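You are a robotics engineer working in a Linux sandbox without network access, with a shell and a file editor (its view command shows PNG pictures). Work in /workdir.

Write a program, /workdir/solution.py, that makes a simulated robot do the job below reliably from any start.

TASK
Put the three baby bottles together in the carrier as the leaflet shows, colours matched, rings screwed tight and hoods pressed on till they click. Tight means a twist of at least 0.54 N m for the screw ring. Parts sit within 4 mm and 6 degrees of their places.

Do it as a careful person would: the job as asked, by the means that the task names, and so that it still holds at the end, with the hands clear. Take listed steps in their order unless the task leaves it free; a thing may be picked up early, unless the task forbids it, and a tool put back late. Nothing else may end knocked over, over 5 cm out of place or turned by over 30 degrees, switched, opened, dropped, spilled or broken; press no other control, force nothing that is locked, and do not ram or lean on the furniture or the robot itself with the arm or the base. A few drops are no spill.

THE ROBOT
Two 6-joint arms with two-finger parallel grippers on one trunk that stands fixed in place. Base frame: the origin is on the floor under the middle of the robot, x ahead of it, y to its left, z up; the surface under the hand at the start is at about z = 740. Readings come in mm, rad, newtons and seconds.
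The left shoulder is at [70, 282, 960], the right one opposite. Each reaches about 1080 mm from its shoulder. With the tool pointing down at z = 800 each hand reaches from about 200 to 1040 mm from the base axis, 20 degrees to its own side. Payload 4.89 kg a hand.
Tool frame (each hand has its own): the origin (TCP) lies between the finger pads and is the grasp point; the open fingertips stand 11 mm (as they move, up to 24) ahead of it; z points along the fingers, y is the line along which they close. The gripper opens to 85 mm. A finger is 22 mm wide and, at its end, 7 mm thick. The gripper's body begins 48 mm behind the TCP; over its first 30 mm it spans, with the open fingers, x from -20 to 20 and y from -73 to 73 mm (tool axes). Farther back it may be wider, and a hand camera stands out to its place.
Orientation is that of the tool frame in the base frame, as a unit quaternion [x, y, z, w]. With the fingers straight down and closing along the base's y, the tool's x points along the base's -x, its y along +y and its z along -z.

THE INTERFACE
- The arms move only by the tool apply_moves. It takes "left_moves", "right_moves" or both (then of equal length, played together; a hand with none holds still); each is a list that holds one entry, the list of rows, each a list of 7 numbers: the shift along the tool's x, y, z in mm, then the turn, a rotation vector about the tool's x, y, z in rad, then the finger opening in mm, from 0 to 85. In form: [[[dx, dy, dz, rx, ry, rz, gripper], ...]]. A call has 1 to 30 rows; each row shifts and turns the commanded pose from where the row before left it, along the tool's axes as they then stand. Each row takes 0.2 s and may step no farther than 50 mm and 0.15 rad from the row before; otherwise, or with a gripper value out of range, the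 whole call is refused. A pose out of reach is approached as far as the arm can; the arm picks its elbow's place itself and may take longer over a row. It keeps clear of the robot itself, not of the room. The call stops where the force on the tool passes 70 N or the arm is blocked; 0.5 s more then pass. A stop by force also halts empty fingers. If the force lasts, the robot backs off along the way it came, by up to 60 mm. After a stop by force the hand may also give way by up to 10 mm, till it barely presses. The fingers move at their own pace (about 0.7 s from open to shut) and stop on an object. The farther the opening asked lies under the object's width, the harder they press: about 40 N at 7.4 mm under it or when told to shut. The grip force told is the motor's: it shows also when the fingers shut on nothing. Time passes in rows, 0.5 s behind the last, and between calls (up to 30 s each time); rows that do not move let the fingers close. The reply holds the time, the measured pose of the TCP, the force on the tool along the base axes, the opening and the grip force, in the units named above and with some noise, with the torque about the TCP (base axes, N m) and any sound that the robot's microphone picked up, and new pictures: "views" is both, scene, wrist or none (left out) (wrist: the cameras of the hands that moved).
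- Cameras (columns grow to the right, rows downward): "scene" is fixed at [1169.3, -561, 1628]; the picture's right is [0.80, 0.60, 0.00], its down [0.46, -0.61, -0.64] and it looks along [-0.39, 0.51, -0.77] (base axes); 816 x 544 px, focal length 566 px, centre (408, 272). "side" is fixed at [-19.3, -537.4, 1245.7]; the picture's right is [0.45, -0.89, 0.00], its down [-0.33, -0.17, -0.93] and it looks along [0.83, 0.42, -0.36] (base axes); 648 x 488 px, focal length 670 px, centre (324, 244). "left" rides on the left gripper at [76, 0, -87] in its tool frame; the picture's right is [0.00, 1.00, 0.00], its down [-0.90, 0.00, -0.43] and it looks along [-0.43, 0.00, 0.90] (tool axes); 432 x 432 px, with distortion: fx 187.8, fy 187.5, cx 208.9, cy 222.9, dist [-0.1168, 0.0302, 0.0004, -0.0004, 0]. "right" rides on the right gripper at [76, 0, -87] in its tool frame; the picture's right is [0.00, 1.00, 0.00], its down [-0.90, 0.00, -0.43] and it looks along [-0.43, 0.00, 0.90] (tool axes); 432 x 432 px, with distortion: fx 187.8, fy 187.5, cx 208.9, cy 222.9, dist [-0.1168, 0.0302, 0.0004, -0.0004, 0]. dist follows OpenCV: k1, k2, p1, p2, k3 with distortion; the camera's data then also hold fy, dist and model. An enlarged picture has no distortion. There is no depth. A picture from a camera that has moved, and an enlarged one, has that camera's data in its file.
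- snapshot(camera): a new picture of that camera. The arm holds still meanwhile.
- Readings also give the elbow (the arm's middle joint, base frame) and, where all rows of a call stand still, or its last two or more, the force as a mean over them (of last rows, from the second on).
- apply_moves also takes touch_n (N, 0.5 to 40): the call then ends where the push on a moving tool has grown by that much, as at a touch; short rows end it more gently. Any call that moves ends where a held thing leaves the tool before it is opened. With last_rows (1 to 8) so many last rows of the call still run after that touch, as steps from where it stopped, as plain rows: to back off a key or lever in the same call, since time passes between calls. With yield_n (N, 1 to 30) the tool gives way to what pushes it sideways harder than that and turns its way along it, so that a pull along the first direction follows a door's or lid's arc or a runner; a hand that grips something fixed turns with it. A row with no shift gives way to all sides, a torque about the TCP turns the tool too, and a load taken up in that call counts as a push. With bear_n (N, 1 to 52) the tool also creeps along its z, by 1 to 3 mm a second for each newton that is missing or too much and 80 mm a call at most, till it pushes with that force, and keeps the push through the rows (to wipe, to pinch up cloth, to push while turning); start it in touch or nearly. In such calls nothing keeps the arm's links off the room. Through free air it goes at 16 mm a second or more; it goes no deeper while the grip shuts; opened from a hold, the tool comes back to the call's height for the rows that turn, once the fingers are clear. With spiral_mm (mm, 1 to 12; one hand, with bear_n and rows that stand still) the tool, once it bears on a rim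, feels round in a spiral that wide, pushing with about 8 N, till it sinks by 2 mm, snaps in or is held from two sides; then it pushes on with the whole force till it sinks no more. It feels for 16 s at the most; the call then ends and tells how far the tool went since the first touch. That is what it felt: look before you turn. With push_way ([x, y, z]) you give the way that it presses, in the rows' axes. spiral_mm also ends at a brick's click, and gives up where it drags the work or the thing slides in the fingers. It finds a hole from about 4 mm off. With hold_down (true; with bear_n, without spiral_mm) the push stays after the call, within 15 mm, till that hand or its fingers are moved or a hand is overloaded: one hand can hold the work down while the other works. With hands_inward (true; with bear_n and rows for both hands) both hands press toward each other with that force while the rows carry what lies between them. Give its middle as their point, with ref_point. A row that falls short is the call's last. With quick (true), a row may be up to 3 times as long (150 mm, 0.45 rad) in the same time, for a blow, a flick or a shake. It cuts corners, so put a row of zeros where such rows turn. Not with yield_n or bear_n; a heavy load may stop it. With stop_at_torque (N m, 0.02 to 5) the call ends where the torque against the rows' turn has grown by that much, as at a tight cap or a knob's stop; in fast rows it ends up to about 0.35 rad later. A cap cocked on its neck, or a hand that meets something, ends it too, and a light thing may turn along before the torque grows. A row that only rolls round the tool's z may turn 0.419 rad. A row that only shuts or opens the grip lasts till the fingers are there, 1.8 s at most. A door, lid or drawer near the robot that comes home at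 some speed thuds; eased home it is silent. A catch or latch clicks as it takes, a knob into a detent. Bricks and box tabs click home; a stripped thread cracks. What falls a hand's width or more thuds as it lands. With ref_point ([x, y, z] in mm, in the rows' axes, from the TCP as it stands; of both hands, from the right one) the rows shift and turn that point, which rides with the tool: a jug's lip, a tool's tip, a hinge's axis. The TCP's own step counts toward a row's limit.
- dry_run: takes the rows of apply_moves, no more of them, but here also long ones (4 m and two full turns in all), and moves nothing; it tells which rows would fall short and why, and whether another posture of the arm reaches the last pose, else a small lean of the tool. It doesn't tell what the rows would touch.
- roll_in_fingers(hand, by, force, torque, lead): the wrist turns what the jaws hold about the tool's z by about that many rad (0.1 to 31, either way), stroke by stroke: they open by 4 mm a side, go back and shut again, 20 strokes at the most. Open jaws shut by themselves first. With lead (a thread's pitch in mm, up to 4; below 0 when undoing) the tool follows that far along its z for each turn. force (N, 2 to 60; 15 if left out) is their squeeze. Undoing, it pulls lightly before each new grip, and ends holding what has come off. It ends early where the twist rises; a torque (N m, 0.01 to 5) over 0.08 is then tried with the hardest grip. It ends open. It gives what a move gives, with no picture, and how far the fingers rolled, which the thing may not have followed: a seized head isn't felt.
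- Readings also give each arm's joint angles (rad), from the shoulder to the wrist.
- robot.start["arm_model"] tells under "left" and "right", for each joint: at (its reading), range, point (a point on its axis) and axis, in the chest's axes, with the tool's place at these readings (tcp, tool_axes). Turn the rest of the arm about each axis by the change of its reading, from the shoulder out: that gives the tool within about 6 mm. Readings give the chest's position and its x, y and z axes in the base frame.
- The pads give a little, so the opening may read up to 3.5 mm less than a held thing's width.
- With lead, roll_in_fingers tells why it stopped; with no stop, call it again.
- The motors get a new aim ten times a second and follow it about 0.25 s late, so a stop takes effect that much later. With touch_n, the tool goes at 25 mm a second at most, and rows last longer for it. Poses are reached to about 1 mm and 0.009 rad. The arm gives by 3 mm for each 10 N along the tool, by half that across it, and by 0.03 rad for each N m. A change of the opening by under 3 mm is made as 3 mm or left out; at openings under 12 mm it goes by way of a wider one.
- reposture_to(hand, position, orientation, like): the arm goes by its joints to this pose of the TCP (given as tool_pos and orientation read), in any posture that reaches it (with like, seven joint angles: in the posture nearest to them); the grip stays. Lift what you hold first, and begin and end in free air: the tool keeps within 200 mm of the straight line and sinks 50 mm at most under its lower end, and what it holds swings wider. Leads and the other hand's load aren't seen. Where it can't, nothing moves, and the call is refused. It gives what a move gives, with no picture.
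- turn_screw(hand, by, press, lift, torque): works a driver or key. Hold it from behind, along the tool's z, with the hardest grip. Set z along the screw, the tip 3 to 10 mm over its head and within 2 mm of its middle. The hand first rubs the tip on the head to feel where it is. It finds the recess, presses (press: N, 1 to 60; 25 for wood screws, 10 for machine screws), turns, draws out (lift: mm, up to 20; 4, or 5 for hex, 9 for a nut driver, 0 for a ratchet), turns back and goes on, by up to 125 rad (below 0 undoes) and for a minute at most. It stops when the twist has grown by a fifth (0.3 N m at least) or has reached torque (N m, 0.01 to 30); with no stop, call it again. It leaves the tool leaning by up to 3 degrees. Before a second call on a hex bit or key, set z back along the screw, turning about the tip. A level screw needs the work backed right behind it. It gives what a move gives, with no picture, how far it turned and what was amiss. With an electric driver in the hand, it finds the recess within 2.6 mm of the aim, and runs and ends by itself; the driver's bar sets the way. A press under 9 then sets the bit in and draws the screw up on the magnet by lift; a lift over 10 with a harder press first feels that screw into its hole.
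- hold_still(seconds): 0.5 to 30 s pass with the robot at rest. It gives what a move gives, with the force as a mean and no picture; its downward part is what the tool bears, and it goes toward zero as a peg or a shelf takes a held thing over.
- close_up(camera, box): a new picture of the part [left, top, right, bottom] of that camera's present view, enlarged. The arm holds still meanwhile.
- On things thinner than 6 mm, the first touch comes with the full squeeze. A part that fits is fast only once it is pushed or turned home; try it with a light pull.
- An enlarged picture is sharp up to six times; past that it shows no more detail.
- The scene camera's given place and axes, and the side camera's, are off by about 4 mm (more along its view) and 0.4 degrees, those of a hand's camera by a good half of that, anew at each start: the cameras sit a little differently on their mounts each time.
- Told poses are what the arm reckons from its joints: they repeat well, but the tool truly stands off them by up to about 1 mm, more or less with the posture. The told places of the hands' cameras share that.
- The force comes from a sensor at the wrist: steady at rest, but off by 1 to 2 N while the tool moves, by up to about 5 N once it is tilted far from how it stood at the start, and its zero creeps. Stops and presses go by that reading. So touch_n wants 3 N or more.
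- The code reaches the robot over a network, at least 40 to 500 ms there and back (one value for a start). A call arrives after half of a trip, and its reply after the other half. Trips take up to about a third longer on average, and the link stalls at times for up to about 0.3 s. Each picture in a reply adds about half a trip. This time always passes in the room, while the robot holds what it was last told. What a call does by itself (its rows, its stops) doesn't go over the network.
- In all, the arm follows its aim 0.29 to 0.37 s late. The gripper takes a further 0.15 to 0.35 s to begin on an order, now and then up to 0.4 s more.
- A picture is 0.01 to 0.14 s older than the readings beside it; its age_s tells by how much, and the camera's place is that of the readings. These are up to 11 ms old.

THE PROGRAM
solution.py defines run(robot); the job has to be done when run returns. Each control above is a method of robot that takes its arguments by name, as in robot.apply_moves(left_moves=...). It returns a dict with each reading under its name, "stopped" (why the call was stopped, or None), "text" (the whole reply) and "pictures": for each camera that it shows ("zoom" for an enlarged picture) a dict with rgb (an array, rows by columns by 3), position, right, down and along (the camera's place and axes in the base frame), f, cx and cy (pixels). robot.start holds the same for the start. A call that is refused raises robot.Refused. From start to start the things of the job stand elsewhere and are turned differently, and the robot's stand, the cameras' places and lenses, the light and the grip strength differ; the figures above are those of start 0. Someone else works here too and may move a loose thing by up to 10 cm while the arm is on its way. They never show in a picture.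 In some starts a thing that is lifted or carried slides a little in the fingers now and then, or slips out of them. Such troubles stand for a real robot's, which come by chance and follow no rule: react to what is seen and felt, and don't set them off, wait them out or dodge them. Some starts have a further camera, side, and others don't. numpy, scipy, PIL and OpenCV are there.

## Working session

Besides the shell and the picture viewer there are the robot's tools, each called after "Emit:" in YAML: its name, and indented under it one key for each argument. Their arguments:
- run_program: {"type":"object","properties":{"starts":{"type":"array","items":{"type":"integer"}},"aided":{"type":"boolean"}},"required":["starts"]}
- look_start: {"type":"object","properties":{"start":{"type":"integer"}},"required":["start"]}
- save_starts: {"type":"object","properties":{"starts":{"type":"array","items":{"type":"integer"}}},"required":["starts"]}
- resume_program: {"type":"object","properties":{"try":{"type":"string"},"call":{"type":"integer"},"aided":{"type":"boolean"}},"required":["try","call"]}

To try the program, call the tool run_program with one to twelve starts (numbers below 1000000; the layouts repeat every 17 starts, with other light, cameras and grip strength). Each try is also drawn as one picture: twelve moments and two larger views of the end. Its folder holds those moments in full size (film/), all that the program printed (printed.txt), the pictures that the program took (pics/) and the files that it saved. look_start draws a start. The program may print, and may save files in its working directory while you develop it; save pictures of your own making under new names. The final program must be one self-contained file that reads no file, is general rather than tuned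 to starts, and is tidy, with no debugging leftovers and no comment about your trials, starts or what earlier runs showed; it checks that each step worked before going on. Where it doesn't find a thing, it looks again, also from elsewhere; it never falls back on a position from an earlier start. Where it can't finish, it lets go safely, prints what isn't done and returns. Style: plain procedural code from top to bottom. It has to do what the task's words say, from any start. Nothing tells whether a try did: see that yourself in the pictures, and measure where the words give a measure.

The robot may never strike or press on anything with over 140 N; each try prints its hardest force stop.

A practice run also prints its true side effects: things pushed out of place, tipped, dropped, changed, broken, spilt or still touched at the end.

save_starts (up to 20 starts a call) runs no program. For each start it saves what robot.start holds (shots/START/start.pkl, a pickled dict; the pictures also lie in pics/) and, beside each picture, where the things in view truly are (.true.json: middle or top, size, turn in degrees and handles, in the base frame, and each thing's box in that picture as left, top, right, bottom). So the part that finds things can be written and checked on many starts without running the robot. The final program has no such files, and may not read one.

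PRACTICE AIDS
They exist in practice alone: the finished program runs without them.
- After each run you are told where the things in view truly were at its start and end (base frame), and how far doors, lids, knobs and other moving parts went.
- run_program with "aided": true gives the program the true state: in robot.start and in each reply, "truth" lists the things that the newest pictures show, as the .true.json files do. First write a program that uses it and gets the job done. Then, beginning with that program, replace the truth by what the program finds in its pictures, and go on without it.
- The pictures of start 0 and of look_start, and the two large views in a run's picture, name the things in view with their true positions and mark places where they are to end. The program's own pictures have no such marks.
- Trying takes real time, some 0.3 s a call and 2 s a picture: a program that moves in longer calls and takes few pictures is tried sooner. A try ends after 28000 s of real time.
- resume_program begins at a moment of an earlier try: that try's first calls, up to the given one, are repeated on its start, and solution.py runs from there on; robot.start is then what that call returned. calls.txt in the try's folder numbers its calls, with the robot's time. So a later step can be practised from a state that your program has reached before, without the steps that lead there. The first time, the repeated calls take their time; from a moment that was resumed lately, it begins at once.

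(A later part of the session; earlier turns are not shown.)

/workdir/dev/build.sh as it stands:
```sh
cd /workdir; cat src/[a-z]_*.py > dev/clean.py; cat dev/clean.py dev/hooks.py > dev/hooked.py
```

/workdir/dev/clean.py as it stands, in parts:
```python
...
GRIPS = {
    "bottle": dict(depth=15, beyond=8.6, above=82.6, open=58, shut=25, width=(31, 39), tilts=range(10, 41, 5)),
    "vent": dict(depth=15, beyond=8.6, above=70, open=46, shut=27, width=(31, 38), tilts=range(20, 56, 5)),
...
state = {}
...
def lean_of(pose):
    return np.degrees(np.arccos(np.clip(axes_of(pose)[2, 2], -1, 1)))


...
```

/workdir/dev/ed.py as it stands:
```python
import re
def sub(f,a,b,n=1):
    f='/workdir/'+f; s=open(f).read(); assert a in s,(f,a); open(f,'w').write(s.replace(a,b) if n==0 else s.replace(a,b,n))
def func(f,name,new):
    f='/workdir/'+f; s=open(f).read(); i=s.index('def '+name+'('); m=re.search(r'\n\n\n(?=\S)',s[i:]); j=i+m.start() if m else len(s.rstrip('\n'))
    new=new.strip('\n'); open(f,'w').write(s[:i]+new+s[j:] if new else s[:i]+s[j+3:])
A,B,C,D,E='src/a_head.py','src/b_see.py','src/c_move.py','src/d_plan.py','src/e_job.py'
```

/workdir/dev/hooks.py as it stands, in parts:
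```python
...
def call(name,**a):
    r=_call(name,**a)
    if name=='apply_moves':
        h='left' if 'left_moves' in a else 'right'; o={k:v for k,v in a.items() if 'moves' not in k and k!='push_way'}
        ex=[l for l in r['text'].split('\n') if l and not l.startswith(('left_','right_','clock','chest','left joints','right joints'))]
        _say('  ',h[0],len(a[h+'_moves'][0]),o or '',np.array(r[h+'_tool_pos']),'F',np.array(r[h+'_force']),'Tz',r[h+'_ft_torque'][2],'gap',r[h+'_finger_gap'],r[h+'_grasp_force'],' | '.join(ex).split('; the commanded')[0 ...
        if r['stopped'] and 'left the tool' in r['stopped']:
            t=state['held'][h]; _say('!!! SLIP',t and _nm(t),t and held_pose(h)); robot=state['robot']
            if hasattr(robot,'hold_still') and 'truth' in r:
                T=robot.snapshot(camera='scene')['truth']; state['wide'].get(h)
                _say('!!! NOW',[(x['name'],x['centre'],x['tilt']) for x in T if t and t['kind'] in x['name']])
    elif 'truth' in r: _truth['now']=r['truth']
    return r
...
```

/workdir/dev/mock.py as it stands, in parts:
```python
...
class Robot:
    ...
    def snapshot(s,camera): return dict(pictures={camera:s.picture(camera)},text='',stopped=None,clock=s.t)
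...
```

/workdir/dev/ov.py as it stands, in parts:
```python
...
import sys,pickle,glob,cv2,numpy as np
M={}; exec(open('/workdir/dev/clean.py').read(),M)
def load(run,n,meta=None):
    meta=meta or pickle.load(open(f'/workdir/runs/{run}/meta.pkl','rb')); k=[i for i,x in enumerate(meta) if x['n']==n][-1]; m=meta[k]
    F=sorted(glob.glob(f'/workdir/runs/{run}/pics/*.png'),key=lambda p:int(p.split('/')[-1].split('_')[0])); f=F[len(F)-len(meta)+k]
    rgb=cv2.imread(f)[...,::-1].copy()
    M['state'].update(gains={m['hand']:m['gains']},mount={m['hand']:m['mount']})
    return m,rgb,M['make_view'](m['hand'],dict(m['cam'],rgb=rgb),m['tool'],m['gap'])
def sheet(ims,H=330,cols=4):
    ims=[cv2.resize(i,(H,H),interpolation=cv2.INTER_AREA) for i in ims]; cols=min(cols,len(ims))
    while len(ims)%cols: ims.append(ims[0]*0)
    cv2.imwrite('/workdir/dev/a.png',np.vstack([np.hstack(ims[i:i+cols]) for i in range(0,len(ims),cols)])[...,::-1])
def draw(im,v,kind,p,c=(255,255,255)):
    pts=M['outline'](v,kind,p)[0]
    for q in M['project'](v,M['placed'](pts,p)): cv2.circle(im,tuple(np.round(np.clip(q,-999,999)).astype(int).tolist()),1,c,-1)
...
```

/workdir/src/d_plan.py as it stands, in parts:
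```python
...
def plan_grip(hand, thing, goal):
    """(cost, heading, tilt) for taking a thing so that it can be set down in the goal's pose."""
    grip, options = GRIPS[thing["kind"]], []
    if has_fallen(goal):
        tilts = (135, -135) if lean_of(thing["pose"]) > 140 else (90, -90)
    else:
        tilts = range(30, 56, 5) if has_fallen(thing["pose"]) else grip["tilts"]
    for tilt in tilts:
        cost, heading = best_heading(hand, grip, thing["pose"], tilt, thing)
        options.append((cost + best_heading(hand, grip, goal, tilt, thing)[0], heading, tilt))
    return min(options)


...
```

```bash
cat /tmp/a.txt /tmp/b.txt | cut -c1-150
```

```text
  bottle 8 [880.  -8.] 90 80 gap 3 [] no room can be
  bottle 13 [836. 120.] 90 1 gap 25 ['l:teat@5', 'l:teat@0', 'l:teat@0'] no room can be
  bottle 15 [922.  60.] 90 339 gap 29 [] no room can be
  bottle 16 [842. 122.] 90 312 gap 17 ['l:teat@10', 'l:bottle@10'] no room can be
  bottle 19 [ 729. -149.] 90 335 gap 3 ['r:ring@0'] no room can be
  bottle 20 [809.  90.] 90 355 gap 2 ['l:teat@5', 'l:teat@0', 'l:teat@0', 'l:teat@0', 'l:teat@0', 'l:teat@0'] the bottle for
  bottle 21 [844.  69.] 90 300 gap 4 ['l:bottle@10', 'l:bottle@10'] no room can be
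bottle 17 of 24 grips [0 0 9 7 1] s 348
  vent 1 [ 866. -192.] 80 261 gap -2 ['r:hood@0', 'r:hood@0', 'r:hood@0', 'r:hood@0', 'r:hood@0', 'r:hood@0'] the vent for t
  vent 2 [984.  94.] 80 20 gap 16 [] no room can be
  vent 6 [857.  63.] 80 283 gap -2 ['l:teat@0', 'l:teat@0'] no room can be
  vent 11 [1016.   31.] 80 53 gap 47 [] no room can be
  vent 12 [945. -58.] 80 180 gap 25 [] no room can be
  vent 14 [883.  95.] 80 82 gap 10 [] no room can be
  vent 15 [947.  55.] 80 339 gap 43 [] no room can be
  vent 16 [880. 109.] 80 289 gap 28 ['l:teat@0'] no room can be
  vent 18 [917.  42.] 80 208 gap 10 [] no room can be
  vent 19 [926. -63.] 80 156 gap -2 [] no room can be
  vent 21 [ 897. -121.] 80 75 gap 25 ['r:hood@0'] no room can be
  vent 22 [913.  63.] 80 165 gap 10 [] no room can be
vent 12 of 24 grips [0 6 6] s 235
  teat 2 [854.  58.] 110 20 gap 28 [] no room can be
  teat 3 [753.  63.] 110 34 gap 0 [] no room can be
  teat 7 [758. -64.] 110 356 gap 0 ['r:ring@0', 'r:ring@0'] no room can be
  teat 8 [745.  15.] 110 313 gap -1 [] no room can be
  teat 12 [765. -98.] 110 41 gap 3 ['r:ring@0'] no room can be
  teat 13 [824.  99.] 110 1 gap 28 [] no room can be
  teat 20 [736.  25.] 110 355 gap 16 [] no room can be
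teat 17 of 24 grips [0 0 9 8] s 174
  ring 7 [ 795. -169.] 115 296 gap -2 ['r:hood@0', 'r:hood@0'] no room can be
  ring 8 [ 854. -189.] 90 233 gap 1 ['r:hood@0', 'r:hood@0'] no room can be
  ring 16 [ 727. -148.] 115 289 gap 6 ['r:ring@0', 'r:ring@0'] no room can be
ring 21 of 24 grips [ 0  0  5 15  1] s 264
  hood 8 [ 862. -191.] 93 80 gap 9 [] no room can be
  hood 13 [ 904. -160.] 180 265 gap 12 [] no room can be
hood 22 of 24 grips [ 0  0  4 18] s 225
```

```bash
cd /workdir; python3 - <<'EOF'
import sys; sys.path.insert(0,'/workdir/dev')
from ed import *
sub(D,"tilts = (135, -135) if lean_of(thing[\"pose\"]) > 140 else (90, -90)","tilts = (135, -135) if lean_of(thing[\"pose\"]) > 140 else (90, -90, 120, -120)")
sub(A,"open=58, shut=25","open=48, shut=25")
sub('dev/hooks.py',"T=robot.snapshot(camera='scene')['truth']; state['wide'].get(h)","robot.hold_still(seconds=2); T=robot.snapshot(camera='scene')['truth']")
sub('dev/hooks.py',"if t and t['kind'] in x['name']]","if t and x['name'].endswith({'vent':'tube'}.get(t['kind'],t['kind']))]")
EOF
python3 - <<'EOF'
import sys; sys.path.insert(0,'/workdir/dev')
import os; os.system('sh /workdir/dev/build.sh')
from ov import *
S=M['state']; ims=[]
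for n in (131,134,143,146):
    try: m,im,v=load('018_start6',n)
    except IndexError: print('none',n); continue
    S['things']=[dict(kind='carrier',colour='white',pose=M['upright'](819,-116,740,-100))]
    t=dict(kind='bottle',colour='pink'); best=[]
    for px in M['patches'](v,'pink',770,250):
        for way in M['ways_to_rest'](v,'bottle',px):
            p,s=M['fit_patch'](v,t,px,*way); best.append((round(s,2),round(float(M['body_missing'](v,'bottle',p)),2),way[1:],M['placed'](np.array([0,0,50.]),p).round(),p))
    best.sort(key=lambda b:-b[0]); print(n,[b[:4] for b in best[:4]])
    ok=[b for b in best if b[1]<.5]
    if ok: draw(im,v,'bottle',ok[0][4])
    ims.append(im)
sheet(ims,H=420)
EOF
```

```text
none 131
134 [(np.float64(0.94), 0.0, (90, 210), array([713., 163., 768.])), (np.float64(0.94), 0.0, (90, 240), array([713., 163., 768.])), (np.float64(0.92), 0.69, (90, 120), array([706., 139., 768.])), (np.float64(0.92), 0.0, (90, 270), array([713., 163., 768.]))]
143 [(np.float64(0.9), 0.0, (90, 270), array([712., 162., 768.])), (np.float64(0.88), 0.77, (90, 30), array([705., 137., 768.])), (np.float64(0.88), 0.77, (90, 90), array([705., 137., 768.])), (np.float64(0.88), 0.0, (90, 210), array([712., 162., 768.]))]
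146 [(np.float64(0.83), 0.67, (90, 120), array([705., 140., 768.])), (np.float64(0.83), 0.0, (90, 240), array([712., 164., 768.])), (np.float64(0.81), 0.67, (90, 30), array([705., 139., 768.])), (np.float64(0.81), 0.67, (90, 60), array([705., 139., 768.]))]
```

View /workdir/dev/a.png

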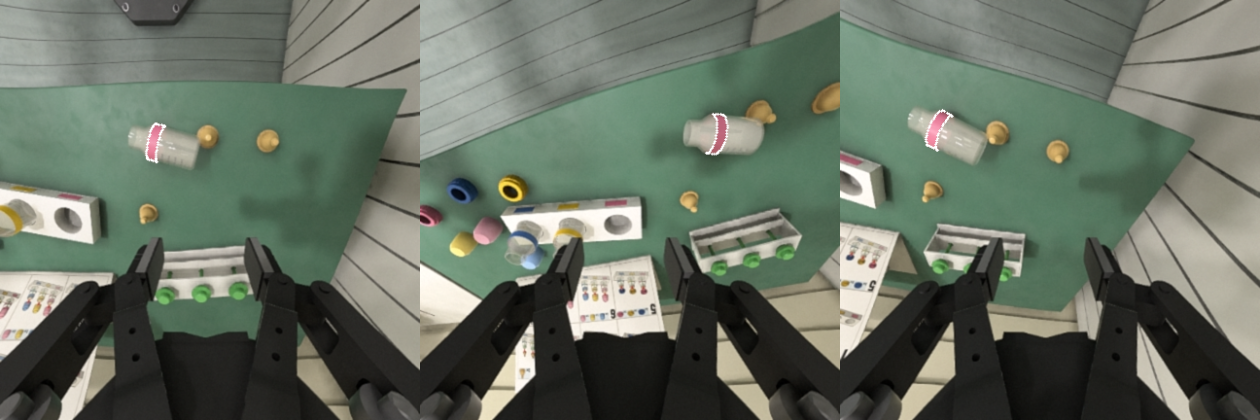

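```bash
cd /workdir; sh dev/build.sh; cp dev/hooked.py solution.py; mkdir -p dev/src_v2; cp src/*.py dev/src_v2/
```

```text
(no output)
```

Emit:
run_program:
  starts: [6,111,113,115]
  aided: true

```text
start 6: the program ran to its end; ended at 804 s after 417 calls; force stops 0; side effects: none; picture: runs/019_start6/film.png
truly, at the start (base frame, mm): bottle carrier middle [870.0, -87.0, 757.0], turned -96.0 degrees; vented bottle middle [819.0, 232.0, 790.0], turned -98.0 degrees; vent tube middle [945.0, 281.0, 795.0], turned -84.0 degrees; latex teat middle [706.0, 324.0, 759.0], turned -75.0 degrees; vented bottle middle [758.0, 50.0, 790.0], turned -105.0 degrees; vent tube middle [951.0, 216.0, 795.0], turned -84.0 degrees; latex teat middle [702.0, 224.0, 759.0], turned -93.0 degrees; vented bottle middle [791.0, 306.0, 790.0], turned -90.0 degrees; vent tube middle [958.0, 151.0, 795.0], turned -84.0 degrees; latex teat middle [827.0, 121.0, 759.0], turned -79.0 degrees; screw ring middle [720.0, -440.0, 750.0], turned -81.0 degrees; bottle hood middle [789.0, -317.0, 763.0], turned -78.0 degrees; screw ring middle [717.0, -197.0, 750.0], turned -72.0 degrees; bottle hood middle [811.0, -416.0, 763.0], turned -92.0 degrees; screw ring middle [692.0, -302.0, 750.0], turned -112.0 degrees; bottle hood middle [897.0, -270.0, 763.0], turned -97.0 degrees
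truly, at the end (base frame, mm): bottle carrier middle [820.0, -116.0, 757.0], turned -101.0 degrees; vented bottle middle [837.0, -26.0, 796.0], turned -134.0 degrees; vent tube middle [805.0, -204.0, 815.0], turned -75.0 degrees; latex teat middle [805.0, -204.0, 868.0], turned -124.0 degrees; vented bottle middle [821.0, -115.0, 796.0], turned -130.0 degrees; vent tube middle [821.0, -115.0, 815.0], turned -59.0 degrees; latex teat middle [821.0, -115.0, 868.0], turned -130.0 degrees; vented bottle middle [805.0, -204.0, 796.0], turned -141.0 degrees; vent tube middle [837.0, -26.0, 815.0], turned -66.0 degrees; latex teat middle [837.0, -26.0, 868.0], turned -111.0 degrees; screw ring middle [837.0, -26.0, 845.0], turned 130.0 degrees; bottle hood middle [837.0, -26.0, 872.0], turned -54.0 degrees; screw ring middle [821.0, -115.0, 845.0], turned 110.0 degrees; bottle hood middle [821.0, -115.0, 872.0], turned -66.0 degrees; screw ring middle [805.0, -204.0, 845.0], turned 69.0 degrees; bottle hood middle [805.0, -204.0, 872.0], turned -90.0 degrees
All three bottles are put together.

start 111: the program ran to its end; ended at 937 s after 488 calls; force stops 0; side effects: none; picture: runs/019_start111/film.png
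truly, at the start (base frame, mm): bottle carrier middle [847.0, -54.0, 757.0], turned -118.0 degrees; vented bottle middle [796.0, 237.0, 790.0], turned -98.0 degrees; vent tube middle [973.0, 279.0, 795.0], turned -105.0 degrees; latex teat middle [740.0, 315.0, 759.0], turned -128.0 degrees; vented bottle middle [853.0, 142.0, 790.0], turned -95.0 degrees; vent tube middle [956.0, 216.0, 795.0], turned -105.0 degrees; latex teat middle [698.0, 83.0, 759.0], turned -54.0 degrees; vented bottle middle [823.0, 331.0, 790.0], turned -59.0 degrees; vent tube middle [940.0, 153.0, 795.0], turned -105.0 degrees; latex teat middle [743.0, 153.0, 759.0], turned -89.0 degrees; screw ring middle [730.0, -435.0, 750.0], turned -76.0 degrees; bottle hood middle [967.0, -270.0, 763.0], turned -116.0 degrees; screw ring middle [798.0, -276.0, 750.0], turned -98.0 degrees; bottle hood middle [951.0, -471.0, 763.0], turned -106.0 degrees; screw ring middle [676.0, -307.0, 750.0], turned -83.0 degrees; bottle hood middle [872.0, -261.0, 763.0], turned -76.0 degrees
truly, at the end (base frame, mm): bottle carrier middle [798.0, -63.0, 757.0], turned -98.0 degrees; vented bottle middle [809.0, 25.0, 796.0], turned -132.0 degrees; vent tube middle [799.0, -64.0, 815.0], turned -90.0 degrees; latex teat middle [786.0, -154.0, 868.0], turned -174.0 degrees; vented bottle middle [799.0, -65.0, 796.0], turned -124.0 degrees; vent tube middle [808.0, 25.0, 815.0], turned 175.0 degrees; latex teat middle [809.0, 25.0, 868.0], turned 10.0 degrees; vented bottle middle [787.0, -153.0, 796.0], turned -104.0 degrees; vent tube middle [786.0, -153.0, 815.0], turned -163.0 degrees; latex teat middle [800.0, -64.0, 868.0], turned -111.0 degrees; screw ring middle [809.0, 25.0, 845.0], turned 122.0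 degrees; bottle hood middle [809.0, 25.0, 872.0], turned -95.0 degrees; screw ring middle [799.0, -65.0, 845.0], turned 99.0 degrees; bottle hood middle [799.0, -65.0, 872.0], turned -84.0 degrees; screw ring middle [787.0, -153.0, 845.0], turned 107.0 degrees; bottle hood middle [787.0, -153.0, 872.0], turned -66.0 degrees
Trying again: the latex teat slipped out of the fingers.
Trying again: the latex teat is not between the fingers.
Trying again: the latex teat slipped out of the fingers.
Trying again: the left hand fell short of its goal.
All three bottles are put together.

start 113: the program ran to its end; ended at 1084 s after 584 calls; force stops 0; side effects: none; picture: runs/019_start113/film.png
truly, at the start (base frame, mm): bottle carrier middle [858.0, -75.0, 757.0], turned -78.0 degrees; vented bottle middle [896.0, 255.0, 790.0], turned -98.0 degrees; vent tube middle [1080.0, 282.0, 795.0], turned -115.0 degrees; latex teat middle [738.0, 328.0, 759.0], turned -84.0 degrees; vented bottle middle [802.0, 118.0, 790.0], turned -110.0 degrees; vent tube middle [1053.0, 223.0, 795.0], turned -115.0 degrees; latex teat middle [688.0, 218.0, 759.0], turned -87.0 degrees; vented bottle middle [811.0, 221.0, 790.0], turned -130.0 degrees; vent tube middle [1026.0, 164.0, 795.0], turned -115.0 degrees; latex teat middle [672.0, 123.0, 759.0], turned -71.0 degrees; screw ring middle [665.0, -415.0, 750.0], turned -84.0 degrees; bottle hood middle [779.0, -286.0, 763.0], turned -95.0 degrees; screw ring middle [667.0, -176.0, 750.0], turned -102.0 degrees; bottle hood middle [884.0, -370.0, 763.0], turned -82.0 degrees; screw ring middle [747.0, -355.0, 750.0], turned -97.0 degrees; bottle hood middle [852.0, -283.0, 763.0], turned -99.0 degrees
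truly, at the end (base frame, mm): bottle carrier middle [828.0, -85.0, 757.0], turned -82.0 degrees; vented bottle middle [814.0, 4.0, 796.0], turned -49.0 degrees; vent tube middle [828.0, -87.0, 815.0], turned -142.0 degrees; latex teat middle [814.0, 3.0, 868.0], turned -116.0 degrees; vented bottle middle [829.0, -86.0, 796.0], turned -138.0 degrees; vent tube middle [814.0, 3.0, 815.0], turned -136.0 degrees; latex teat middle [839.0, -175.0, 868.0], turned -122.0 degrees; vented bottle middle [839.0, -175.0, 796.0], turned -171.0 degrees; vent tube middle [838.0, -175.0, 815.0], turned -168.0 degrees; latex teat middle [828.0, -86.0, 868.0], turned -97.0 degrees; screw ring middle [814.0, 4.0, 845.0], turned 131.0 degrees; bottle hood middle [814.0, 4.0, 872.0], turned -70.0 degrees; screw ring middle [829.0, -86.0, 845.0], turned 79.0 degrees; bottle hood middle [829.0, -86.0, 872.0], turned -63.0 degrees; screw ring middle [839.0, -175.0, 845.0], turned 57.0 degrees; bottle hood middle [839.0, -175.0, 872.0], turned -71.0 degrees
Trying again: the pink bottle slipped out of the fingers.
Trying again: the fingers did not get hold of the green vent.
All three bottles are put together.

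start 115: the program ran to its end; ended at 1224 s after 654 calls; force stops 0; side effects: none; picture: runs/019_start115/film.png
truly, at the start (base frame, mm): bottle carrier middle [841.0, -64.0, 757.0], turned -80.0 degrees; vented bottle middle [824.0, 220.0, 790.0], turned -68.0 degrees; vent tube middle [942.0, 312.0, 795.0], turned -101.0 degrees; latex teat middle [673.0, 315.0, 759.0], turned -117.0 degrees; vented bottle middle [809.0, 139.0, 790.0], turned -95.0 degrees; vent tube middle [930.0, 248.0, 795.0], turned -101.0 degrees; latex teat middle [740.0, 234.0, 759.0], turned -75.0 degrees; vented bottle middle [822.0, 342.0, 790.0], turned -65.0 degrees; vent tube middle [918.0, 185.0, 795.0], turned -101.0 degrees; latex teat middle [741.0, 76.0, 759.0], turned -97.0 degrees; screw ring middle [683.0, -409.0, 750.0], turned -115.0 degrees; bottle hood middle [954.0, -385.0, 763.0], turned -83.0 degrees; screw ring middle [810.0, -267.0, 750.0], turned -83.0 degrees; bottle hood middle [820.0, -427.0, 763.0], turned -109.0 degrees; screw ring middle [696.0, -267.0, 750.0], turned -109.0 degrees; bottle hood middle [950.0, -208.0, 763.0], turned -86.0 degrees
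truly, at the end (base frame, mm): bottle carrier middle [830.0, -85.0, 757.0], turned -84.0 degrees; vented bottle middle [821.0, 6.0, 796.0], turned -104.0 degrees; vent tube middle [831.0, -85.0, 815.0], turned 155.0 degrees; latex teat middle [821.0, 6.0, 868.0], turned 159.0 degrees; vented bottle middle [831.0, -86.0, 796.0], turned -131.0 degrees; vent tube middle [821.0, 6.0, 815.0], turned 159.0 degrees; latex teat middle [838.0, -176.0, 868.0], turned -113.0 degrees; vented bottle middle [839.0, -176.0, 796.0], turned -110.0 degrees; vent tube middle [838.0, -176.0, 815.0], turned 169.0 degrees; latex teat middle [831.0, -86.0, 868.0], turned -122.0 degrees; screw ring middle [821.0, 6.0, 845.0], turned 85.0 degrees; bottle hood middle [821.0, 6.0, 872.0], turned -54.0 degrees; screw ring middle [831.0, -86.0, 845.0], turned 55.0 degrees; bottle hood middle [831.0, -86.0, 872.0], turned -85.0 degrees; screw ring middle [839.0, -176.0, 845.0], turned 75.0 degrees; bottle hood middle [827.0, -176.0, 872.0], turned -130.0 degrees
Trying again: the latex teat slipped out of the fingers.
Trying again: the left hand fell short of its goal.
Trying again: the fingers did not get hold of the latex teat.
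Trying again: the pink ring has moved.
Trying again: the fingers did not get hold of the blue hood.
Trying again: the blue hood does not sit in its place.
Trying again: no hood for the blue bottle can be found.
Trying again: no hood for the blue bottle can be found.
Trying again: no hood for the blue bottle can be found.
Not done: the blue bottle from pressing on its hood on, because no hood for the blue bottle can be found.
```

```bash
cd /workdir; f=runs/019_start115/log.txt; n=$(grep -n "> put_hood_on blue" $f | head -1 | cut -d: -f1); tail -n +$n $f | grep -v "fit_patch\|note_standing" | head -75 | cut -c1-185
```

```text
[487 931] > put_hood_on blue
[487 931] > fit_part hood blue
[487 931] > pick_up right blue-hood [ 835.8 -177.3  849.     0.     0.     0. ]
[487 931] > close_on right blue-hood  13.4 15
[488 936]    r 12  [ 945.9 -209.7  837.4] F [-0.1 -0.6 -0.2] Tz 0.03 gap 64.4 0.1 
[490 936]     fit close_on blue-hood sup 0.99 [ 949.8 -207.4  740. ] d [-0.6  0.9  0.   0.   0.   0. ] err [-0.2  0.6  0. ] tilt 0
[491 939]    r 14 {'touch_n': 5.0} [ 946.  -208.4  781.6] F [ 0.3 -1.   0. ] Tz 0.0 gap 64.8 0.0 
[492 939]     fit close_on blue-hood sup 0.45 [ 949.9 -207.5  740. ] d [ 0.  -0.1  0.   0.   0.   0. ] err [-0.1  0.5  0. ] tilt 0
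[493 941]    r 5  [ 946.4 -207.9  836.4] F [ 0.5 -0.7 -1. ] Tz 0.0 gap 64.8 0.1 
[493 941] !!! TROUBLE the fingers did not get hold of the blue hood
[493 941] > put_hood_on blue
[493 941] > fit_part hood blue
[494 944]    r 11  [ 859.5 -130.6  965.5] F [ 0.5 -0.9 -0.4] Tz 0.01 gap 64.8 0.2 
[496 944]     fit note_lost blue-hood sup 0.92 [ 949.  -207.8  740. ] d [-0.   1.2  0.   0.   0.   0. ] err [-1.   0.2  0. ] tilt 0
[496 944]     fit note_lost blue-hood sup 0.57 [ 941.6 -207.2  781.7] d [ 2.5  0.8 -3.7  0.7 -1.2 -3.4] err [-7.   0.3 -4.3] tilt 0
[496 944]     fit note_lost blue-hood sup 0.74 [ 932.8 -203.6  764.6] d [-1.   0.9  2.7 -0.1  2.2  1.2] err [ 4.  -0.6 -5.9] tilt 0
[496 944]     fit note_lost blue-hood sup 0.72 [ 932.9 -203.7  764.2] d [-0.4  1.1  2.9 -0.4  3.3  0.3] err [ 4.1 -0.6 -6.1] tilt 0
[496 944]     fit note_lost blue-hood sup 0.74 [ 932.6 -203.4  765.4] d [-1.2  1.   3.   2.   2.1  2.1] err [ 3.6 -0.5 -5.3] tilt 0
[496 944]     fit note_lost blue-hood sup 0.66 [ 971.1 -210.3  754.4] d [ 0.9  0.8 -2.5  0.1 -1.9 -0.1] err [ -1.7  -0.1 -10.5] tilt 0
[496 944] > pick_up right blue-hood [ 835.8 -177.3  849.     0.     0.     0. ]
[496 944] > close_on right blue-hood  55.4 15
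[497 949]    r 11  [ 946.2 -211.1  835.7] F [ 0.6 -1.3 -0.2] Tz 0.02 gap 64.4 0.2 
[499 949]     fit close_on blue-hood sup 1.00 [ 950.  -207.7  740. ] d [1.  0.1 0.  0.  0.  0. ] err [-0.   0.3  0. ] tilt 0
[500 952]    r 13 {'touch_n': 5.0} [ 947.1 -211.9  782.8] F [ 0.3 -1.3  0.1] Tz 0.02 gap 64.4 0.1 
[501 952]     fit close_on blue-hood sup 0.86 [ 950.  -207.7  740. ] d [0. 0. 0. 0. 0. 0.] err [0.  0.3 0. ] tilt 0
[502 955]    r 2  [ 947.7 -211.1  783. ] F [ 0.3 -1.1  0.2] Tz 0.01 gap 42.4 30.3 
[503 955]     fit pick_up blue-hood sup 0.74 [ 950.1 -207.9  740. ] d [ 0.2 -0.3  0.   0.   0.   0. ] err [-0.9  0.1  0. ] tilt 0
[504 960]    r 23  [ 831.1 -177.5  942.9] F [ 0.6 -0.8 -0.6] Tz 0.0 gap 42.4 30.6 
[505 960]     fit check_load blue-hood sup 0.34 [ 835.2 -177.7  899.9] d [-0.  -0.3  0.   0.   0.   0. ] err [-0.9  0.3 -0.1] tilt 0
[505 960]     fit check_load blue-hood sup 0.51 [ 845.2 -179.4  890.3] d [ 10.   -1.9  -9.6  -0.4 -10.9   0. ] err [  4.8  -1.2 -10.1] tilt 0
[506 960]     fit refit_bottle blue-bottle sup 0.84 [ 837.  -177.   745.7] d [1.2 0.3 0.  0.  0.  0. ] err [-1.1 -0.2 -0.3] tilt 0
[507 965]    r 18 {'touch_n': 5.0} [ 834.1 -175.9  913. ] F [ 0.  -1.1 -0.3] Tz 0.0 gap 46.4 34.2 
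[508 967]    r 10 {'touch_n': 5.0} [ 833.3 -175.1  903.1] F [-0.3 -1.   2.3] Tz 0.0 gap 46.4 34.9 
[509 970]    r 8 {'bear_n': 30} [ 832.5 -175.4  889.1] F [-5.8 -2.4 26. ] Tz -0.01 gap 47.2 35.0 
[510 972]    r 5  [ 833.2 -174.9  930.1] F [-0.5 -0.6 -0.7] Tz -0.03 gap 64.4 0.1 
[511 972]     fit fit_part blue-hood sup 0.13 [ 832.3 -175.8  849. ] d [-4.7  1.2  0.   0.   0.   0. ] err [5.3 0.2 0. ] tilt 21
[511 972] !!! TROUBLE the blue hood does not sit in its place
[511 972] > put_hood_on blue
[511 972] > fit_part hood blue
[512 975]    r 9  [ 860.8 -130.3  964.9] F [ 0.6 -1.5 -0.7] Tz 0.03 gap 64.4 0.2 
[514 977]    r 8  [ 699.5 -109.7  965.3] F [ 0.5 -0.8 -0.5] Tz -0.01 gap 64.4 0.0 
[516 981]    r 12  [ 890.5 -329.1  962.9] F [-0.2 -0.5  0.1] Tz -0.01 gap 64.4 0.0 
[518 981]     fit note_lost blue-hood sup 0.24 [832.2 -45.8 740. ] d [-0.  -1.2  0.   0.   0.   0. ] err [   1.2   40.2 -109. ] tilt 0
[518 981]     fit note_lost blue-hood sup 0.50 [837.4 -86.9 765.9] d [-0.1  0.6  0.8 -0.5 -2.2  0.3] err [   0.4   21.2 -106.8] tilt 0
[518 981]     fit note_lost blue-hood sup 0.00 [837.9 -69.4 799.5] d [0. 0. 0. 0. 0. 0.] err [ 21.2  -1.3 -72.9] tilt 0
[518 981]     fit note_lost blue-hood sup 0.00 [866.8 -62.1 765.7] d [0. 0. 0. 0. 0. 0.] err [  32.1   46.5 -108.6] tilt 0
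[518 981]     fit note_lost blue-hood sup 0.45 [853.  -97.2 799.9] d [-0.1 -0.9  0.   0.3  4.2 -1.8] err [  0.3 -17.4 -76.7] tilt 0
[518 981]     fit note_lost blue-hood sup 0.46 [830.6 -56.7 766.4] d [ 0.   2.   1.2  0.5  0.4 -0.7] err [   3.6    6.7 -107.2] tilt 0
[519 984]    r 6  [ 789.6 -340.4  965.4] F [ 0.  -0.8 -0.4] Tz -0.04 gap 64.4 0.0 
[521 988]    r 15  [ 790.3 -339.5  965.2] F [-0.3 -0.4 -0.2] Tz -0.04 gap 64.4 0.0 
[523 988]     fit note_lost blue-hood sup 0.37 [ 859.8 -100.9  740. ] d [0.2 2.2 0.  0.  0.  0. ] err [  28.8  -14.9 -109. ] tilt 0
[523 988]     fit note_lost blue-hood sup 0.57 [ 858.5 -113.1  799.8] d [ 1.9 -0.8  1.   0.8 -0.  -3.7] err [ 28.3  40.2 -70.2] tilt 21
[523 988]     fit note_lost blue-hood sup 0.57 [ 858.2 -112.6  798.4] d [ 2.7 -0.7  0.2  1.1 -1.3 -5.4] err [ 28.7  40.7 -70.8] tilt 21
[523 988]     fit note_lost blue-hood sup 0.54 [ 839.2 -141.5  804.4] d [-0.8 -1.6  3.4  0.3 -0.4 -2.8] err [ 24.8 -39.8 -70.1] tilt 0
[523 988]     fit note_lost blue-hood sup 0.55 [ 858.8 -113.1  799.1] d [ 0.2 -0.6  0.6  0.  -1.   0.3] err [ 28.3  40.3 -70.4] tilt 21
[523 988]     fit note_lost blue-hood sup 0.69 [ 863.6 -117.5  803.6] d [-1.2 -2.3  1.6 -0.3 -3.7  0.3] err [ 19.6  43.1 -66.2] tilt 21
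[524 995]    r 28  [ 790.2 -339.7  965.4] F [-0.1 -0.2 -0.3] Tz -0.04 gap 64.4 0.1 
[526 999]    r 17  [ 699.3 -479.6  965.3] F [ 0.2 -0.6 -0.3] Tz -0.03 gap 64.4 0.0 
[528 1002]    r 8  [ 860.5 -520.2  964.5] F [-0.6 -0.6 -0.6] Tz -0.01 gap 64.4 0.1 
[530 1005]    r 10  [ 669.  -401.1  999.5] F [ 0.2 -0.9 -0.3] Tz -0.02 gap 64.4 0.2 
[531 1008]    l 13  [699.7  19.8 965.7] F [-1.  -0.9  0.6] Tz 0.02 gap 68.8 0.1 
[533 1010]    l 8  [860.1  79.4 964.6] F [-1.4 -1.8 -0.4] Tz 0.1 gap 68.8 0.0 
[535 1013]    l 9  [900.2 220.5 965.8] F [-1.3 -0.9  0.3] Tz 0.04 gap 68.8 0.1 
[537 1015]    l 7  [770.2 219.5 965.7] F [-0.8 -1.3  0.2] Tz -0.01 gap 68.8 0.0 
[539 1019]    l 15  [770.1 219.6 964.6] F [-0.6 -0.9  0.8] Tz -0.01 gap 68.8 0.0 
[541 1025]    l 28  [770.3 219.5 964.6] F [-1.  -0.4  0.9] Tz 0.0 gap 68.8 0.0 
[543 1029]    l 13  [700.4 300.5 965.2] F [-1.7 -0.6  1.1] Tz -0.01 gap 68.8 0.0 
[545 1032]    l 9  [880.2 359.4 964.4] F [-1.3 -0.7  0.2] Tz -0.01 gap 68.8 0.1 
[546 1032] !!! TROUBLE no hood for the blue bottle can be found
[546 1032] > put_hood_on blue
[546 1032] > fit_part hood blue
[547 1034]    l 10  [660.  320.2 999.5] F [-0.4 -2.   1.3] Tz 0.0 gap 68.8 0.1 
[548 1038]    r 14  [ 860.2 -129.3  965. ] F [ 0.6 -1.5 -0.3] Tz 0.03 gap 64.4 0.2 
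[550 1040]    r 8  [ 699.9 -110.4  965. ] F [ 0.7 -0.4 -0.3] Tz -0.01 gap 64.4 0.1 
[552 1044]    r 12  [ 889.3 -330.6  963.3] F [-0.1 -0.1 -0.1] Tz -0.02 gap 64.4 0.1 
```

```bash
cd /workdir; python3 dev/ov.py 019_start115 490 492 501 503 505 511 513 515
```

```text
(no output)
```

View /workdir/dev/a.png

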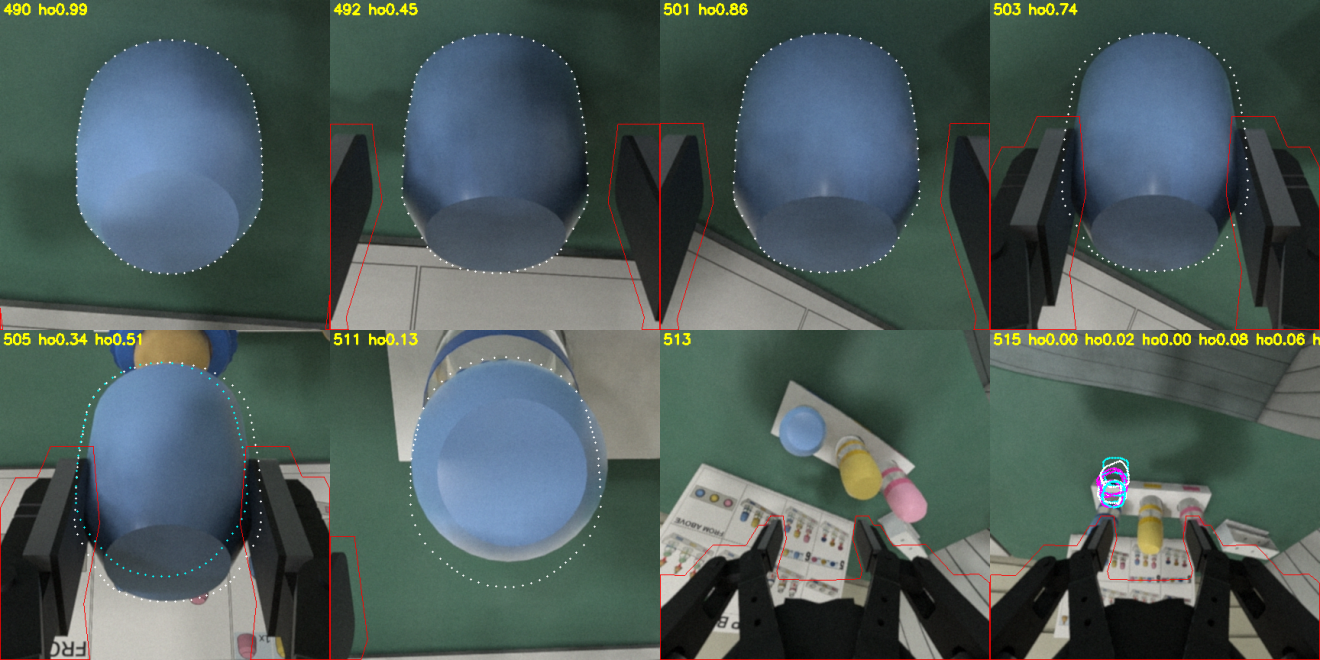

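```bash
cd /workdir; cat > dev/replay.py <<'EOF'
"""Refit logged close views with the present code."""
from ov import *
import collections
def cases(runs,kinds=None):
    for run in runs:
        meta=pickle.load(open(f'/workdir/runs/{run}/meta.pkl','rb'))
        for m in meta:
            if 'dist' in m['cam'] and np.any(m['cam']['dist']): continue
            if not m['fits'] or len(m['fits'])>2: continue
            k,col,g,d,p,s=m['fits'][0][:6]
            if kinds and k not in kinds or np.shape(d)!=(6,) or M['has_fallen'](g) or not m['truth']: continue
            T=[t for t in m['truth'] if t['name'].endswith({'vent':'tube'}.get(k,k))]
            if not T: continue
            mid=M['placed'](np.array([0,0,M['BULK'][k][-1][1]/2]),p); t=min(T,key=lambda t:np.linalg.norm(t['centre']-mid))
            if np.linalg.norm(t['centre']-mid)>4 or t['tilt']>3: continue
            _,im,v=load(run,m['n'],meta)
            if k in M['SOFT_WIDTH'] and m['gap']<M['SOFT_WIDTH'][k]:
                a=m['tool'][1][:,1]; v=dict(v,axes=(np.eye(3)-(1-m['gap']/M['SOFT_WIDTH'][k])*np.outer(a,a))@v['axes'])
            yield run,m,v,k,col,g,d,p,s,t
EOF
python3 - <<'EOF'
import sys; sys.path.insert(0,'/workdir/dev')
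from replay import *
R=['018_start0','019_start6','019_start111','019_start113','019_start115']; D=collections.defaultdict(list)
for run,m,v,k,col,g,d,p,s,t in cases(R):
    mask=M['outline'](v,k,p)[2]; e=lambda n:np.ones((n,n),np.uint8); ok=v['hidden']==0
    rim=(cv2.erode(mask,e(7))>0)&(cv2.erode(mask,e(19))==0)&ok
    if rim.sum()>200: D[k,col,run[9:]].append(v['hsv'][rim][::7])
for key in sorted({k[:2] for k in D}):
    out=[]
    for r in R:
        if key+(r[9:],) in D:
            a=np.vstack(D[key+(r[9:],)]); h=a[:,0]+360*((a[:,0]<60)&(key[1]=='pink'))
            out.append('h%3.0f-%3.0f s%.2f/%.2f'%(*np.percentile(h,[4,96]),*np.percentile(a[:,1],[4,20])))
    print('%-6s %-6s'%key,' | '.join(out))
EOF
for s in 111 113 115; do echo == $s; grep "!!!" runs/019_start$s/log.txt | cut -c1-230 | head -9; done
```

```text
bottle blue   h209-218 s0.18/0.43 | h 56-219 s0.06/0.23 | h 44-219 s0.05/0.06 | h 81-219 s0.07/0.23 | h 40-219 s0.05/0.21
bottle pink   h342-353 s0.29/0.36 | h 67-410 s0.09/0.22 | h 65-412 s0.05/0.20 | h 86-409 s0.06/0.30 | h 74-378 s0.07/0.26
bottle yellow h 44- 49 s0.45/0.59 | h 44-148 s0.07/0.19 | h 40-347 s0.09/0.22 | h 42-212 s0.09/0.27 | h 42-343 s0.06/0.22
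hood   blue   h199-214 s0.25/0.32 | h186-214 s0.23/0.29 | h 49-217 s0.08/0.27 | h 52-213 s0.04/0.12 | h 47-214 s0.07/0.22
hood   pink   h342-365 s0.18/0.21 | h342-367 s0.16/0.20 | h140-371 s0.18/0.23 | h135-415 s0.17/0.21 | h109-407 s0.06/0.19
hood   yellow h 47- 61 s0.39/0.46 | h 46- 59 s0.37/0.48 | h 44-146 s0.07/0.27 | h 46-212 s0.26/0.31 | h 45-348 s0.10/0.23
ring   blue   h154-219 s0.28/0.50 | h204-219 s0.29/0.47 | h 48-219 s0.07/0.27 | h112-352 s0.20/0.25 | h 49-219 s0.08/0.33
ring   pink   h341-361 s0.31/0.40 | h343-360 s0.33/0.40 | h146-359 s0.23/0.31 | h131-409 s0.23/0.27 | h143-410 s0.25/0.29
ring   yellow h 44- 50 s0.50/0.71 | h 43- 50 s0.54/0.70 | h 41-345 s0.09/0.28 | h 43-216 s0.25/0.49 | h 43-349 s0.17/0.26
teat   latex  h 38-143 s0.26/0.41 | h 37-147 s0.05/0.25 | h 37-216 s0.06/0.11 | h 38-143 s0.19/0.42 | h 37-215 s0.06/0.22
vent   green  h100-142 s0.28/0.39 | h 53-146 s0.05/0.09 | h 42-345 s0.06/0.08 | h 85-116 s0.11/0.36 | h 44-346 s0.06/0.08
== 111
[182 266] !!! SLIP None None
[184 266] !!! NOW []
[187 275] !!! TROUBLE the latex teat slipped out of the fingers
[198 300] !!! SLIP None None
[200 300] !!! NOW []
[202 305] !!! TROUBLE the latex teat is not between the fingers
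[211 321] !!! SLIP None None
[213 321] !!! NOW []
[216 330] !!! TROUBLE the latex teat slipped out of the fingers
== 113
[118 147] !!! SLIP pink-bottle [888.4 231.5 785.2   0.   -0.    0. ]
[120 147] !!! NOW [('vented bottle', [907.0, 188.0, 766.0], 90), ('vented bottle', [828.0, -84.0, 796.0], 0), ('vented bottle', [840.0, -172.0, 796.0], 0)]
[121 152] !!! TROUBLE the pink bottle slipped out of the fingers
[184 267] !!! TROUBLE the fingers did not get hold of the green vent
== 115
[166 240] !!! SLIP None None
[168 240] !!! NOW []
[172 254] !!! TROUBLE the latex teat slipped out of the fingers
[210 326] !!! SLIP None None
[212 326] !!! NOW []
[250 405] !!! TROUBLE the left hand fell short of its goal
[258 426] !!! SLIP None None
[260 426] !!! NOW []
[261 431] !!! TROUBLE the fingers did not get hold of the latex teat
```

```bash
cd /workdir; ls runs/019_start111/pics | sed -n 1,8p | tr '\n' ' '; f=runs/019_start111/log.txt; n=$(grep -n "!!! SLIP" $f | head -1 | cut -d: -f1); tail -n +$((n-9)) $f | grep -v "fit_patch\|note_standing\|note_lost" | head -64 | cut -c1-175
```

```text
000_left.json 000_left.png 000_right.json 000_right.png 000_scene.json 000_scene.png 000_side.json 000_side.png [179 260]     fit close_on latex-teat sup 1.00 [698.3  81.9 740. ] d [ 0.1 -0.1  0.   0.   0.   0. ] err [ 0.3 -1.1  0.5] tilt 0
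[180 264]    l 14 {'touch_n': 5.0} [696.5  82.2 769. ] F [1.3 0.8 0. ] Tz -0.01 gap 43.5 0.0 
[181 264]     fit close_on latex-teat sup 0.95 [697.9  82.2 740. ] d [-0.5  0.3  0.   0.   0.   0. ] err [-0.1 -0.8  0.5] tilt 0
[182 266]    l 2  [696.5  82.2 769.5] F [1.  0.3 0.2] Tz -0.01 gap 26.5 0.1 stopped in row 2 (left hand): the held thing left the tool
[182 266] !!! SLIP None None
[184 266] !!! NOW []
[185 266]     fit pick_up latex-teat sup 0.79 [697.4  81.1 740. ] d [-0.9 -0.8  0.   0.   0.   0. ] err [-0.6 -0.9  0.5] tilt 0
[186 274]    l 17  [798.5 -61.9 900.2] F [ 0.1  1.1 -0.3] Tz -0.03 gap 21.8 0.0 
[187 275]    l 4  [798.6 -61.7 910.5] F [ 0.8  0.6 -1.5] Tz -0.05 gap 44.5 0.1 
[187 275] !!! TROUBLE the latex teat slipped out of the fingers
[187 275] > fit_part teat yellow
[188 279]    l 16  [ 658.4  319.4 1000.7] F [ 1.  -0.6 -0.2] Tz -0.02 gap 44.5 0.0 
[189 283]    r 14  [ 859.9 -129.9  965.1] F [-0.6  0.4 -0.3] Tz -0.02 gap 32.3 0.0 
[191 283] > pick_up left latex-teat [799.1 -63.  849.    0.    0.    0. ]
[192 291]    r 14  [ 669.7 -400.3  999.6] F [-0.1  1.3 -0.3] Tz 0.01 gap 32.3 0.1 
[192 291] > close_on left latex-teat  -16.0 5
[193 294]    l 12  [698.2  81.7 822.6] F [1.1 0.2 0. ] Tz -0.01 gap 44.5 0.1 
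[195 294]     fit close_on latex-teat sup 1.00 [698.8  80.3 740. ] d [ 0.  -0.2  0.   0.   0.   0. ] err [-0.2 -0.7  0.5] tilt 0
[196 298]    l 13 {'touch_n': 5.0} [697.7  80.6 770.7] F [ 1.2 -0.3 -0.2] Tz 0.01 gap 44.5 0.1 
[197 298]     fit close_on latex-teat sup 0.95 [698.5  80.5 740. ] d [-0.3  0.3  0.   0.   0.   0. ] err [-0.5 -0.5  0.5] tilt 0
[198 300]    l 2  [697.6  80.6 769.9] F [ 0.9 -0.2  0.1] Tz -0.01 gap 25.5 1.0 stopped in row 2 (left hand): the held thing left the tool
[198 300] !!! SLIP None None
[200 300] !!! NOW []
[201 300]     fit pick_up latex-teat sup 0.45 [698.4  78.6 740. ] d [-0.4 -1.7  0.   0.   0.   0. ] err [-0.6 -1.4 -0.5] tilt 0
[202 305]    l 5  [697.6  80.5 824.5] F [ 0.6 -0.1 -0.8] Tz -0.02 gap 43.9 0.0 
[202 305] !!! TROUBLE the latex teat is not between the fingers
[202 305] > fit_part teat yellow
[203 307]    l 8  [700.1  19.9 965. ] F [ 1.1 -0.2 -1.6] Tz -0.03 gap 43.9 0.1 
[205 307] > pick_up left latex-teat [799.1 -63.  849.    0.    0.    0. ]
[205 307] > close_on left latex-teat  -16.0 5
[206 314]    l 8  [698.   80.5 824.1] F [ 0.7  0.1 -0.5] Tz -0.01 gap 43.9 0.0 
[208 314]     fit close_on latex-teat sup 1.00 [698.5  79.4 740. ] d [-0.3 -0.4  0.   0.   0.   0. ] err [-0.5 -0.6  0.5] tilt 0
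[209 318]    l 14 {'touch_n': 5.0} [696.6  79.4 768.5] F [ 1.2  0.  -0.7] Tz 0.0 gap 43.9 0.1 
[210 318]     fit close_on latex-teat sup 0.95 [698.5  79.6 740. ] d [-0.   0.3  0.   0.   0.   0. ] err [-0.5 -0.4  0.5] tilt 0
[211 321]    l 2  [696.6  79.5 768.8] F [ 1.3 -0.1 -0.5] Tz -0.01 gap 24.8 8.2 stopped in row 2 (left hand): the held thing left the tool
[211 321] !!! SLIP None None
[213 321] !!! NOW []
[214 321]     fit pick_up latex-teat sup 0.54 [698.1  77.7 740. ] d [-0.4 -1.7  0.   0.   0.   0. ] err [ 0.1 -1.3  0.5] tilt 0
[215 328]    l 17  [797.8 -60.7 899.9] F [ 0.9  0.4 -1.2] Tz -0.02 gap 21.8 0.1 heard: thud
[216 330]    l 4  [797.7 -60.7 909.9] F [ 1.  -0.3 -0.1] Tz -0.03 gap 43.5 0.0 
[216 330] !!! TROUBLE the latex teat slipped out of the fingers
[216 330] > fit_part teat yellow
[217 334]    l 16  [661.8 320.9 998.6] F [0.7 0.2 0. ] Tz -0.02 gap 43.5 0.1 
[218 337]    r 14  [ 859.8 -130.2  964.8] F [-0.8  0.8 -0.2] Tz -0.03 gap 32.3 0.1 
[220 337] > pick_up left latex-teat [799.1 -63.  849.    0.    0.    0. ]
[221 345]    r 14  [ 670.1 -400.1 1000.4] F [-0.2  1.5 -0.4] Tz 0.02 gap 32.3 0.0 
[221 345] > close_on left latex-teat  -9.4 5
[222 348]    l 11  [742.3 151.2 825. ] F [ 1.   0.4 -0.4] Tz -0.01 gap 43.5 0.0 
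[224 348]     fit close_on latex-teat sup 1.00 [743.3 151.9 740. ] d [-0.  -0.2  0.   0.   0.   0. ] err [ 0.3 -1.1  0.5] tilt 0
[225 352]    l 14 {'touch_n': 5.0} [742.3 152.5 769.2] F [ 1.1  0.  -0.1] Tz -0.01 gap 43.5 0.0 
[226 352]     fit close_on latex-teat sup 0.95 [743.  152.1 740. ] d [-0.3  0.2  0.   0.   0.   0. ] err [-0.  -0.9  0.5] tilt 0
[227 354]    l 2  [742.3 152.6 769.4] F [ 1.4 -0.2  0. ] Tz 0.0 gap 25.8 0.0 stopped in row 2 (left hand): the held thing left the tool
[227 354] !!! SLIP None None
[229 354] !!! NOW []
[230 354]     fit pick_up latex-teat sup 0.91 [742.5 151.5 740. ] d [-0.8 -0.4  0.   0.   0.   0. ] err [-0.5 -0.5 -0.5] tilt 0
[231 361]    l 19  [799.9 -62.  901.1] F [ 1.2  1.  -0.6] Tz -0.03 gap 22.8 3.8 
[232 361]     fit check_load latex-teat sup 0.94 [799.5 -62.7 871.7] d [-0.2  0.4  0.   0.   0.   0. ] err [-0.4 -0.7  1.2] tilt 0
[232 361]     fit check_load latex-teat sup 0.90 [799.2 -62.5 871.5] d [-0.5  0.7 -0.2  0.5  1.1  0. ] err [-0.4 -0.6  1. ] tilt 0
[233 361]     fit refit_bottle yellow-bottle sup 1.00 [799.1 -63.  746. ] d [-0.1 -0.1  0.   0.   0.   0. ] err [ 0.1 -1.   0. ] tilt 0
[234 363]    l 4 {'touch_n': 5.0} [798.9 -62.1 892.7] F [0.8 0.5 0. ] Tz -0.01 gap 22.8 3.1 
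[235 367]    l 13 {'touch_n': 5.0} [799.5 -62.9 879.5] F [-0.1  0.7  2.8] Tz -0.01 gap 26.5 18.6 
[236 369]    l 5  [799.8 -62.8 933. ] F [ 1.1 -0.4 -1.2] Tz -0.02 gap 43.5 0.0 
[237 369]     fit fit_part latex-teat sup 1.00 [800.2 -63.6 849. ] d [ 1.2 -0.6  0.   0.   0.   0. ] err [ 0.2 -0.6  0.5] tilt 0
[237 369] > fit_part teat pink
```

```bash
cd /workdir; ls runs/019_start111/pics/*.png | sed -n 5,9p | xargs -n1 basename | tr '\n' ' '; python3 - <<'EOF'
import sys; sys.path.insert(0,'/workdir/dev')
from ed import *
sub('dev/ov.py',"F=sorted(glob.glob(f'/workdir/runs/{run}/pics/*.png'),key","F=sorted([p for p in glob.glob(f'/workdir/runs/{run}/pics/*.png') if 'scene' not in p],key")
EOF
python3 dev/ov.py 019_start111 181 185 201 214 230 232 019_start115 169 213; f=runs/019_start115/log.txt; grep -A2 -B1 "!!! SLIP" $f | grep -v "!!!" | cut -c1-150;  grep -h "grip\|shut\|teat" dev/notes* 2>/dev/null | head
```

```text
002_left.png 003_zoom.png 004_zoom.png 005_zoom.png 006_zoom.png [166 240]    l 2  [664.1 314.7 770.4] F [ 0.1 -1.1 -0.4] Tz 0.06 gap 26.4 0.1 stopped in row 2 (left hand): the held thing left the tool
[169 240]     fit pick_up latex-teat sup 0.72 [671.7 313.6 740. ] d [ 0.1 -1.1  0.   0.   0.   0. ] err [-1.3 -1.4  0.5] tilt 0
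--
[210 326]    l 2  [732.2 233.7 771. ] F [ 0.  -0.1  0.3] Tz 0.0 gap 24.8 5.5 stopped in row 2 (left hand): the held thing left the tool
[213 326]     fit pick_up latex-teat sup 0.93 [739.5 232.3 740. ] d [ 0.6 -1.5  0.   0.   0.   0. ] err [-1.5 -0.7 -0.5] tilt 0
--
[258 426]    l 2  [770.9 326.  765.4] F [-0.9  1.9  3.5] Tz -0.15 gap 32.0 1.1 stopped in row 2 (left hand): the held thing left the tool
[261 431]    l 5  [770.6 325.8 820.4] F [0.2 1.8 3.8] Tz -0.03 gap 44.0 0.0 
```

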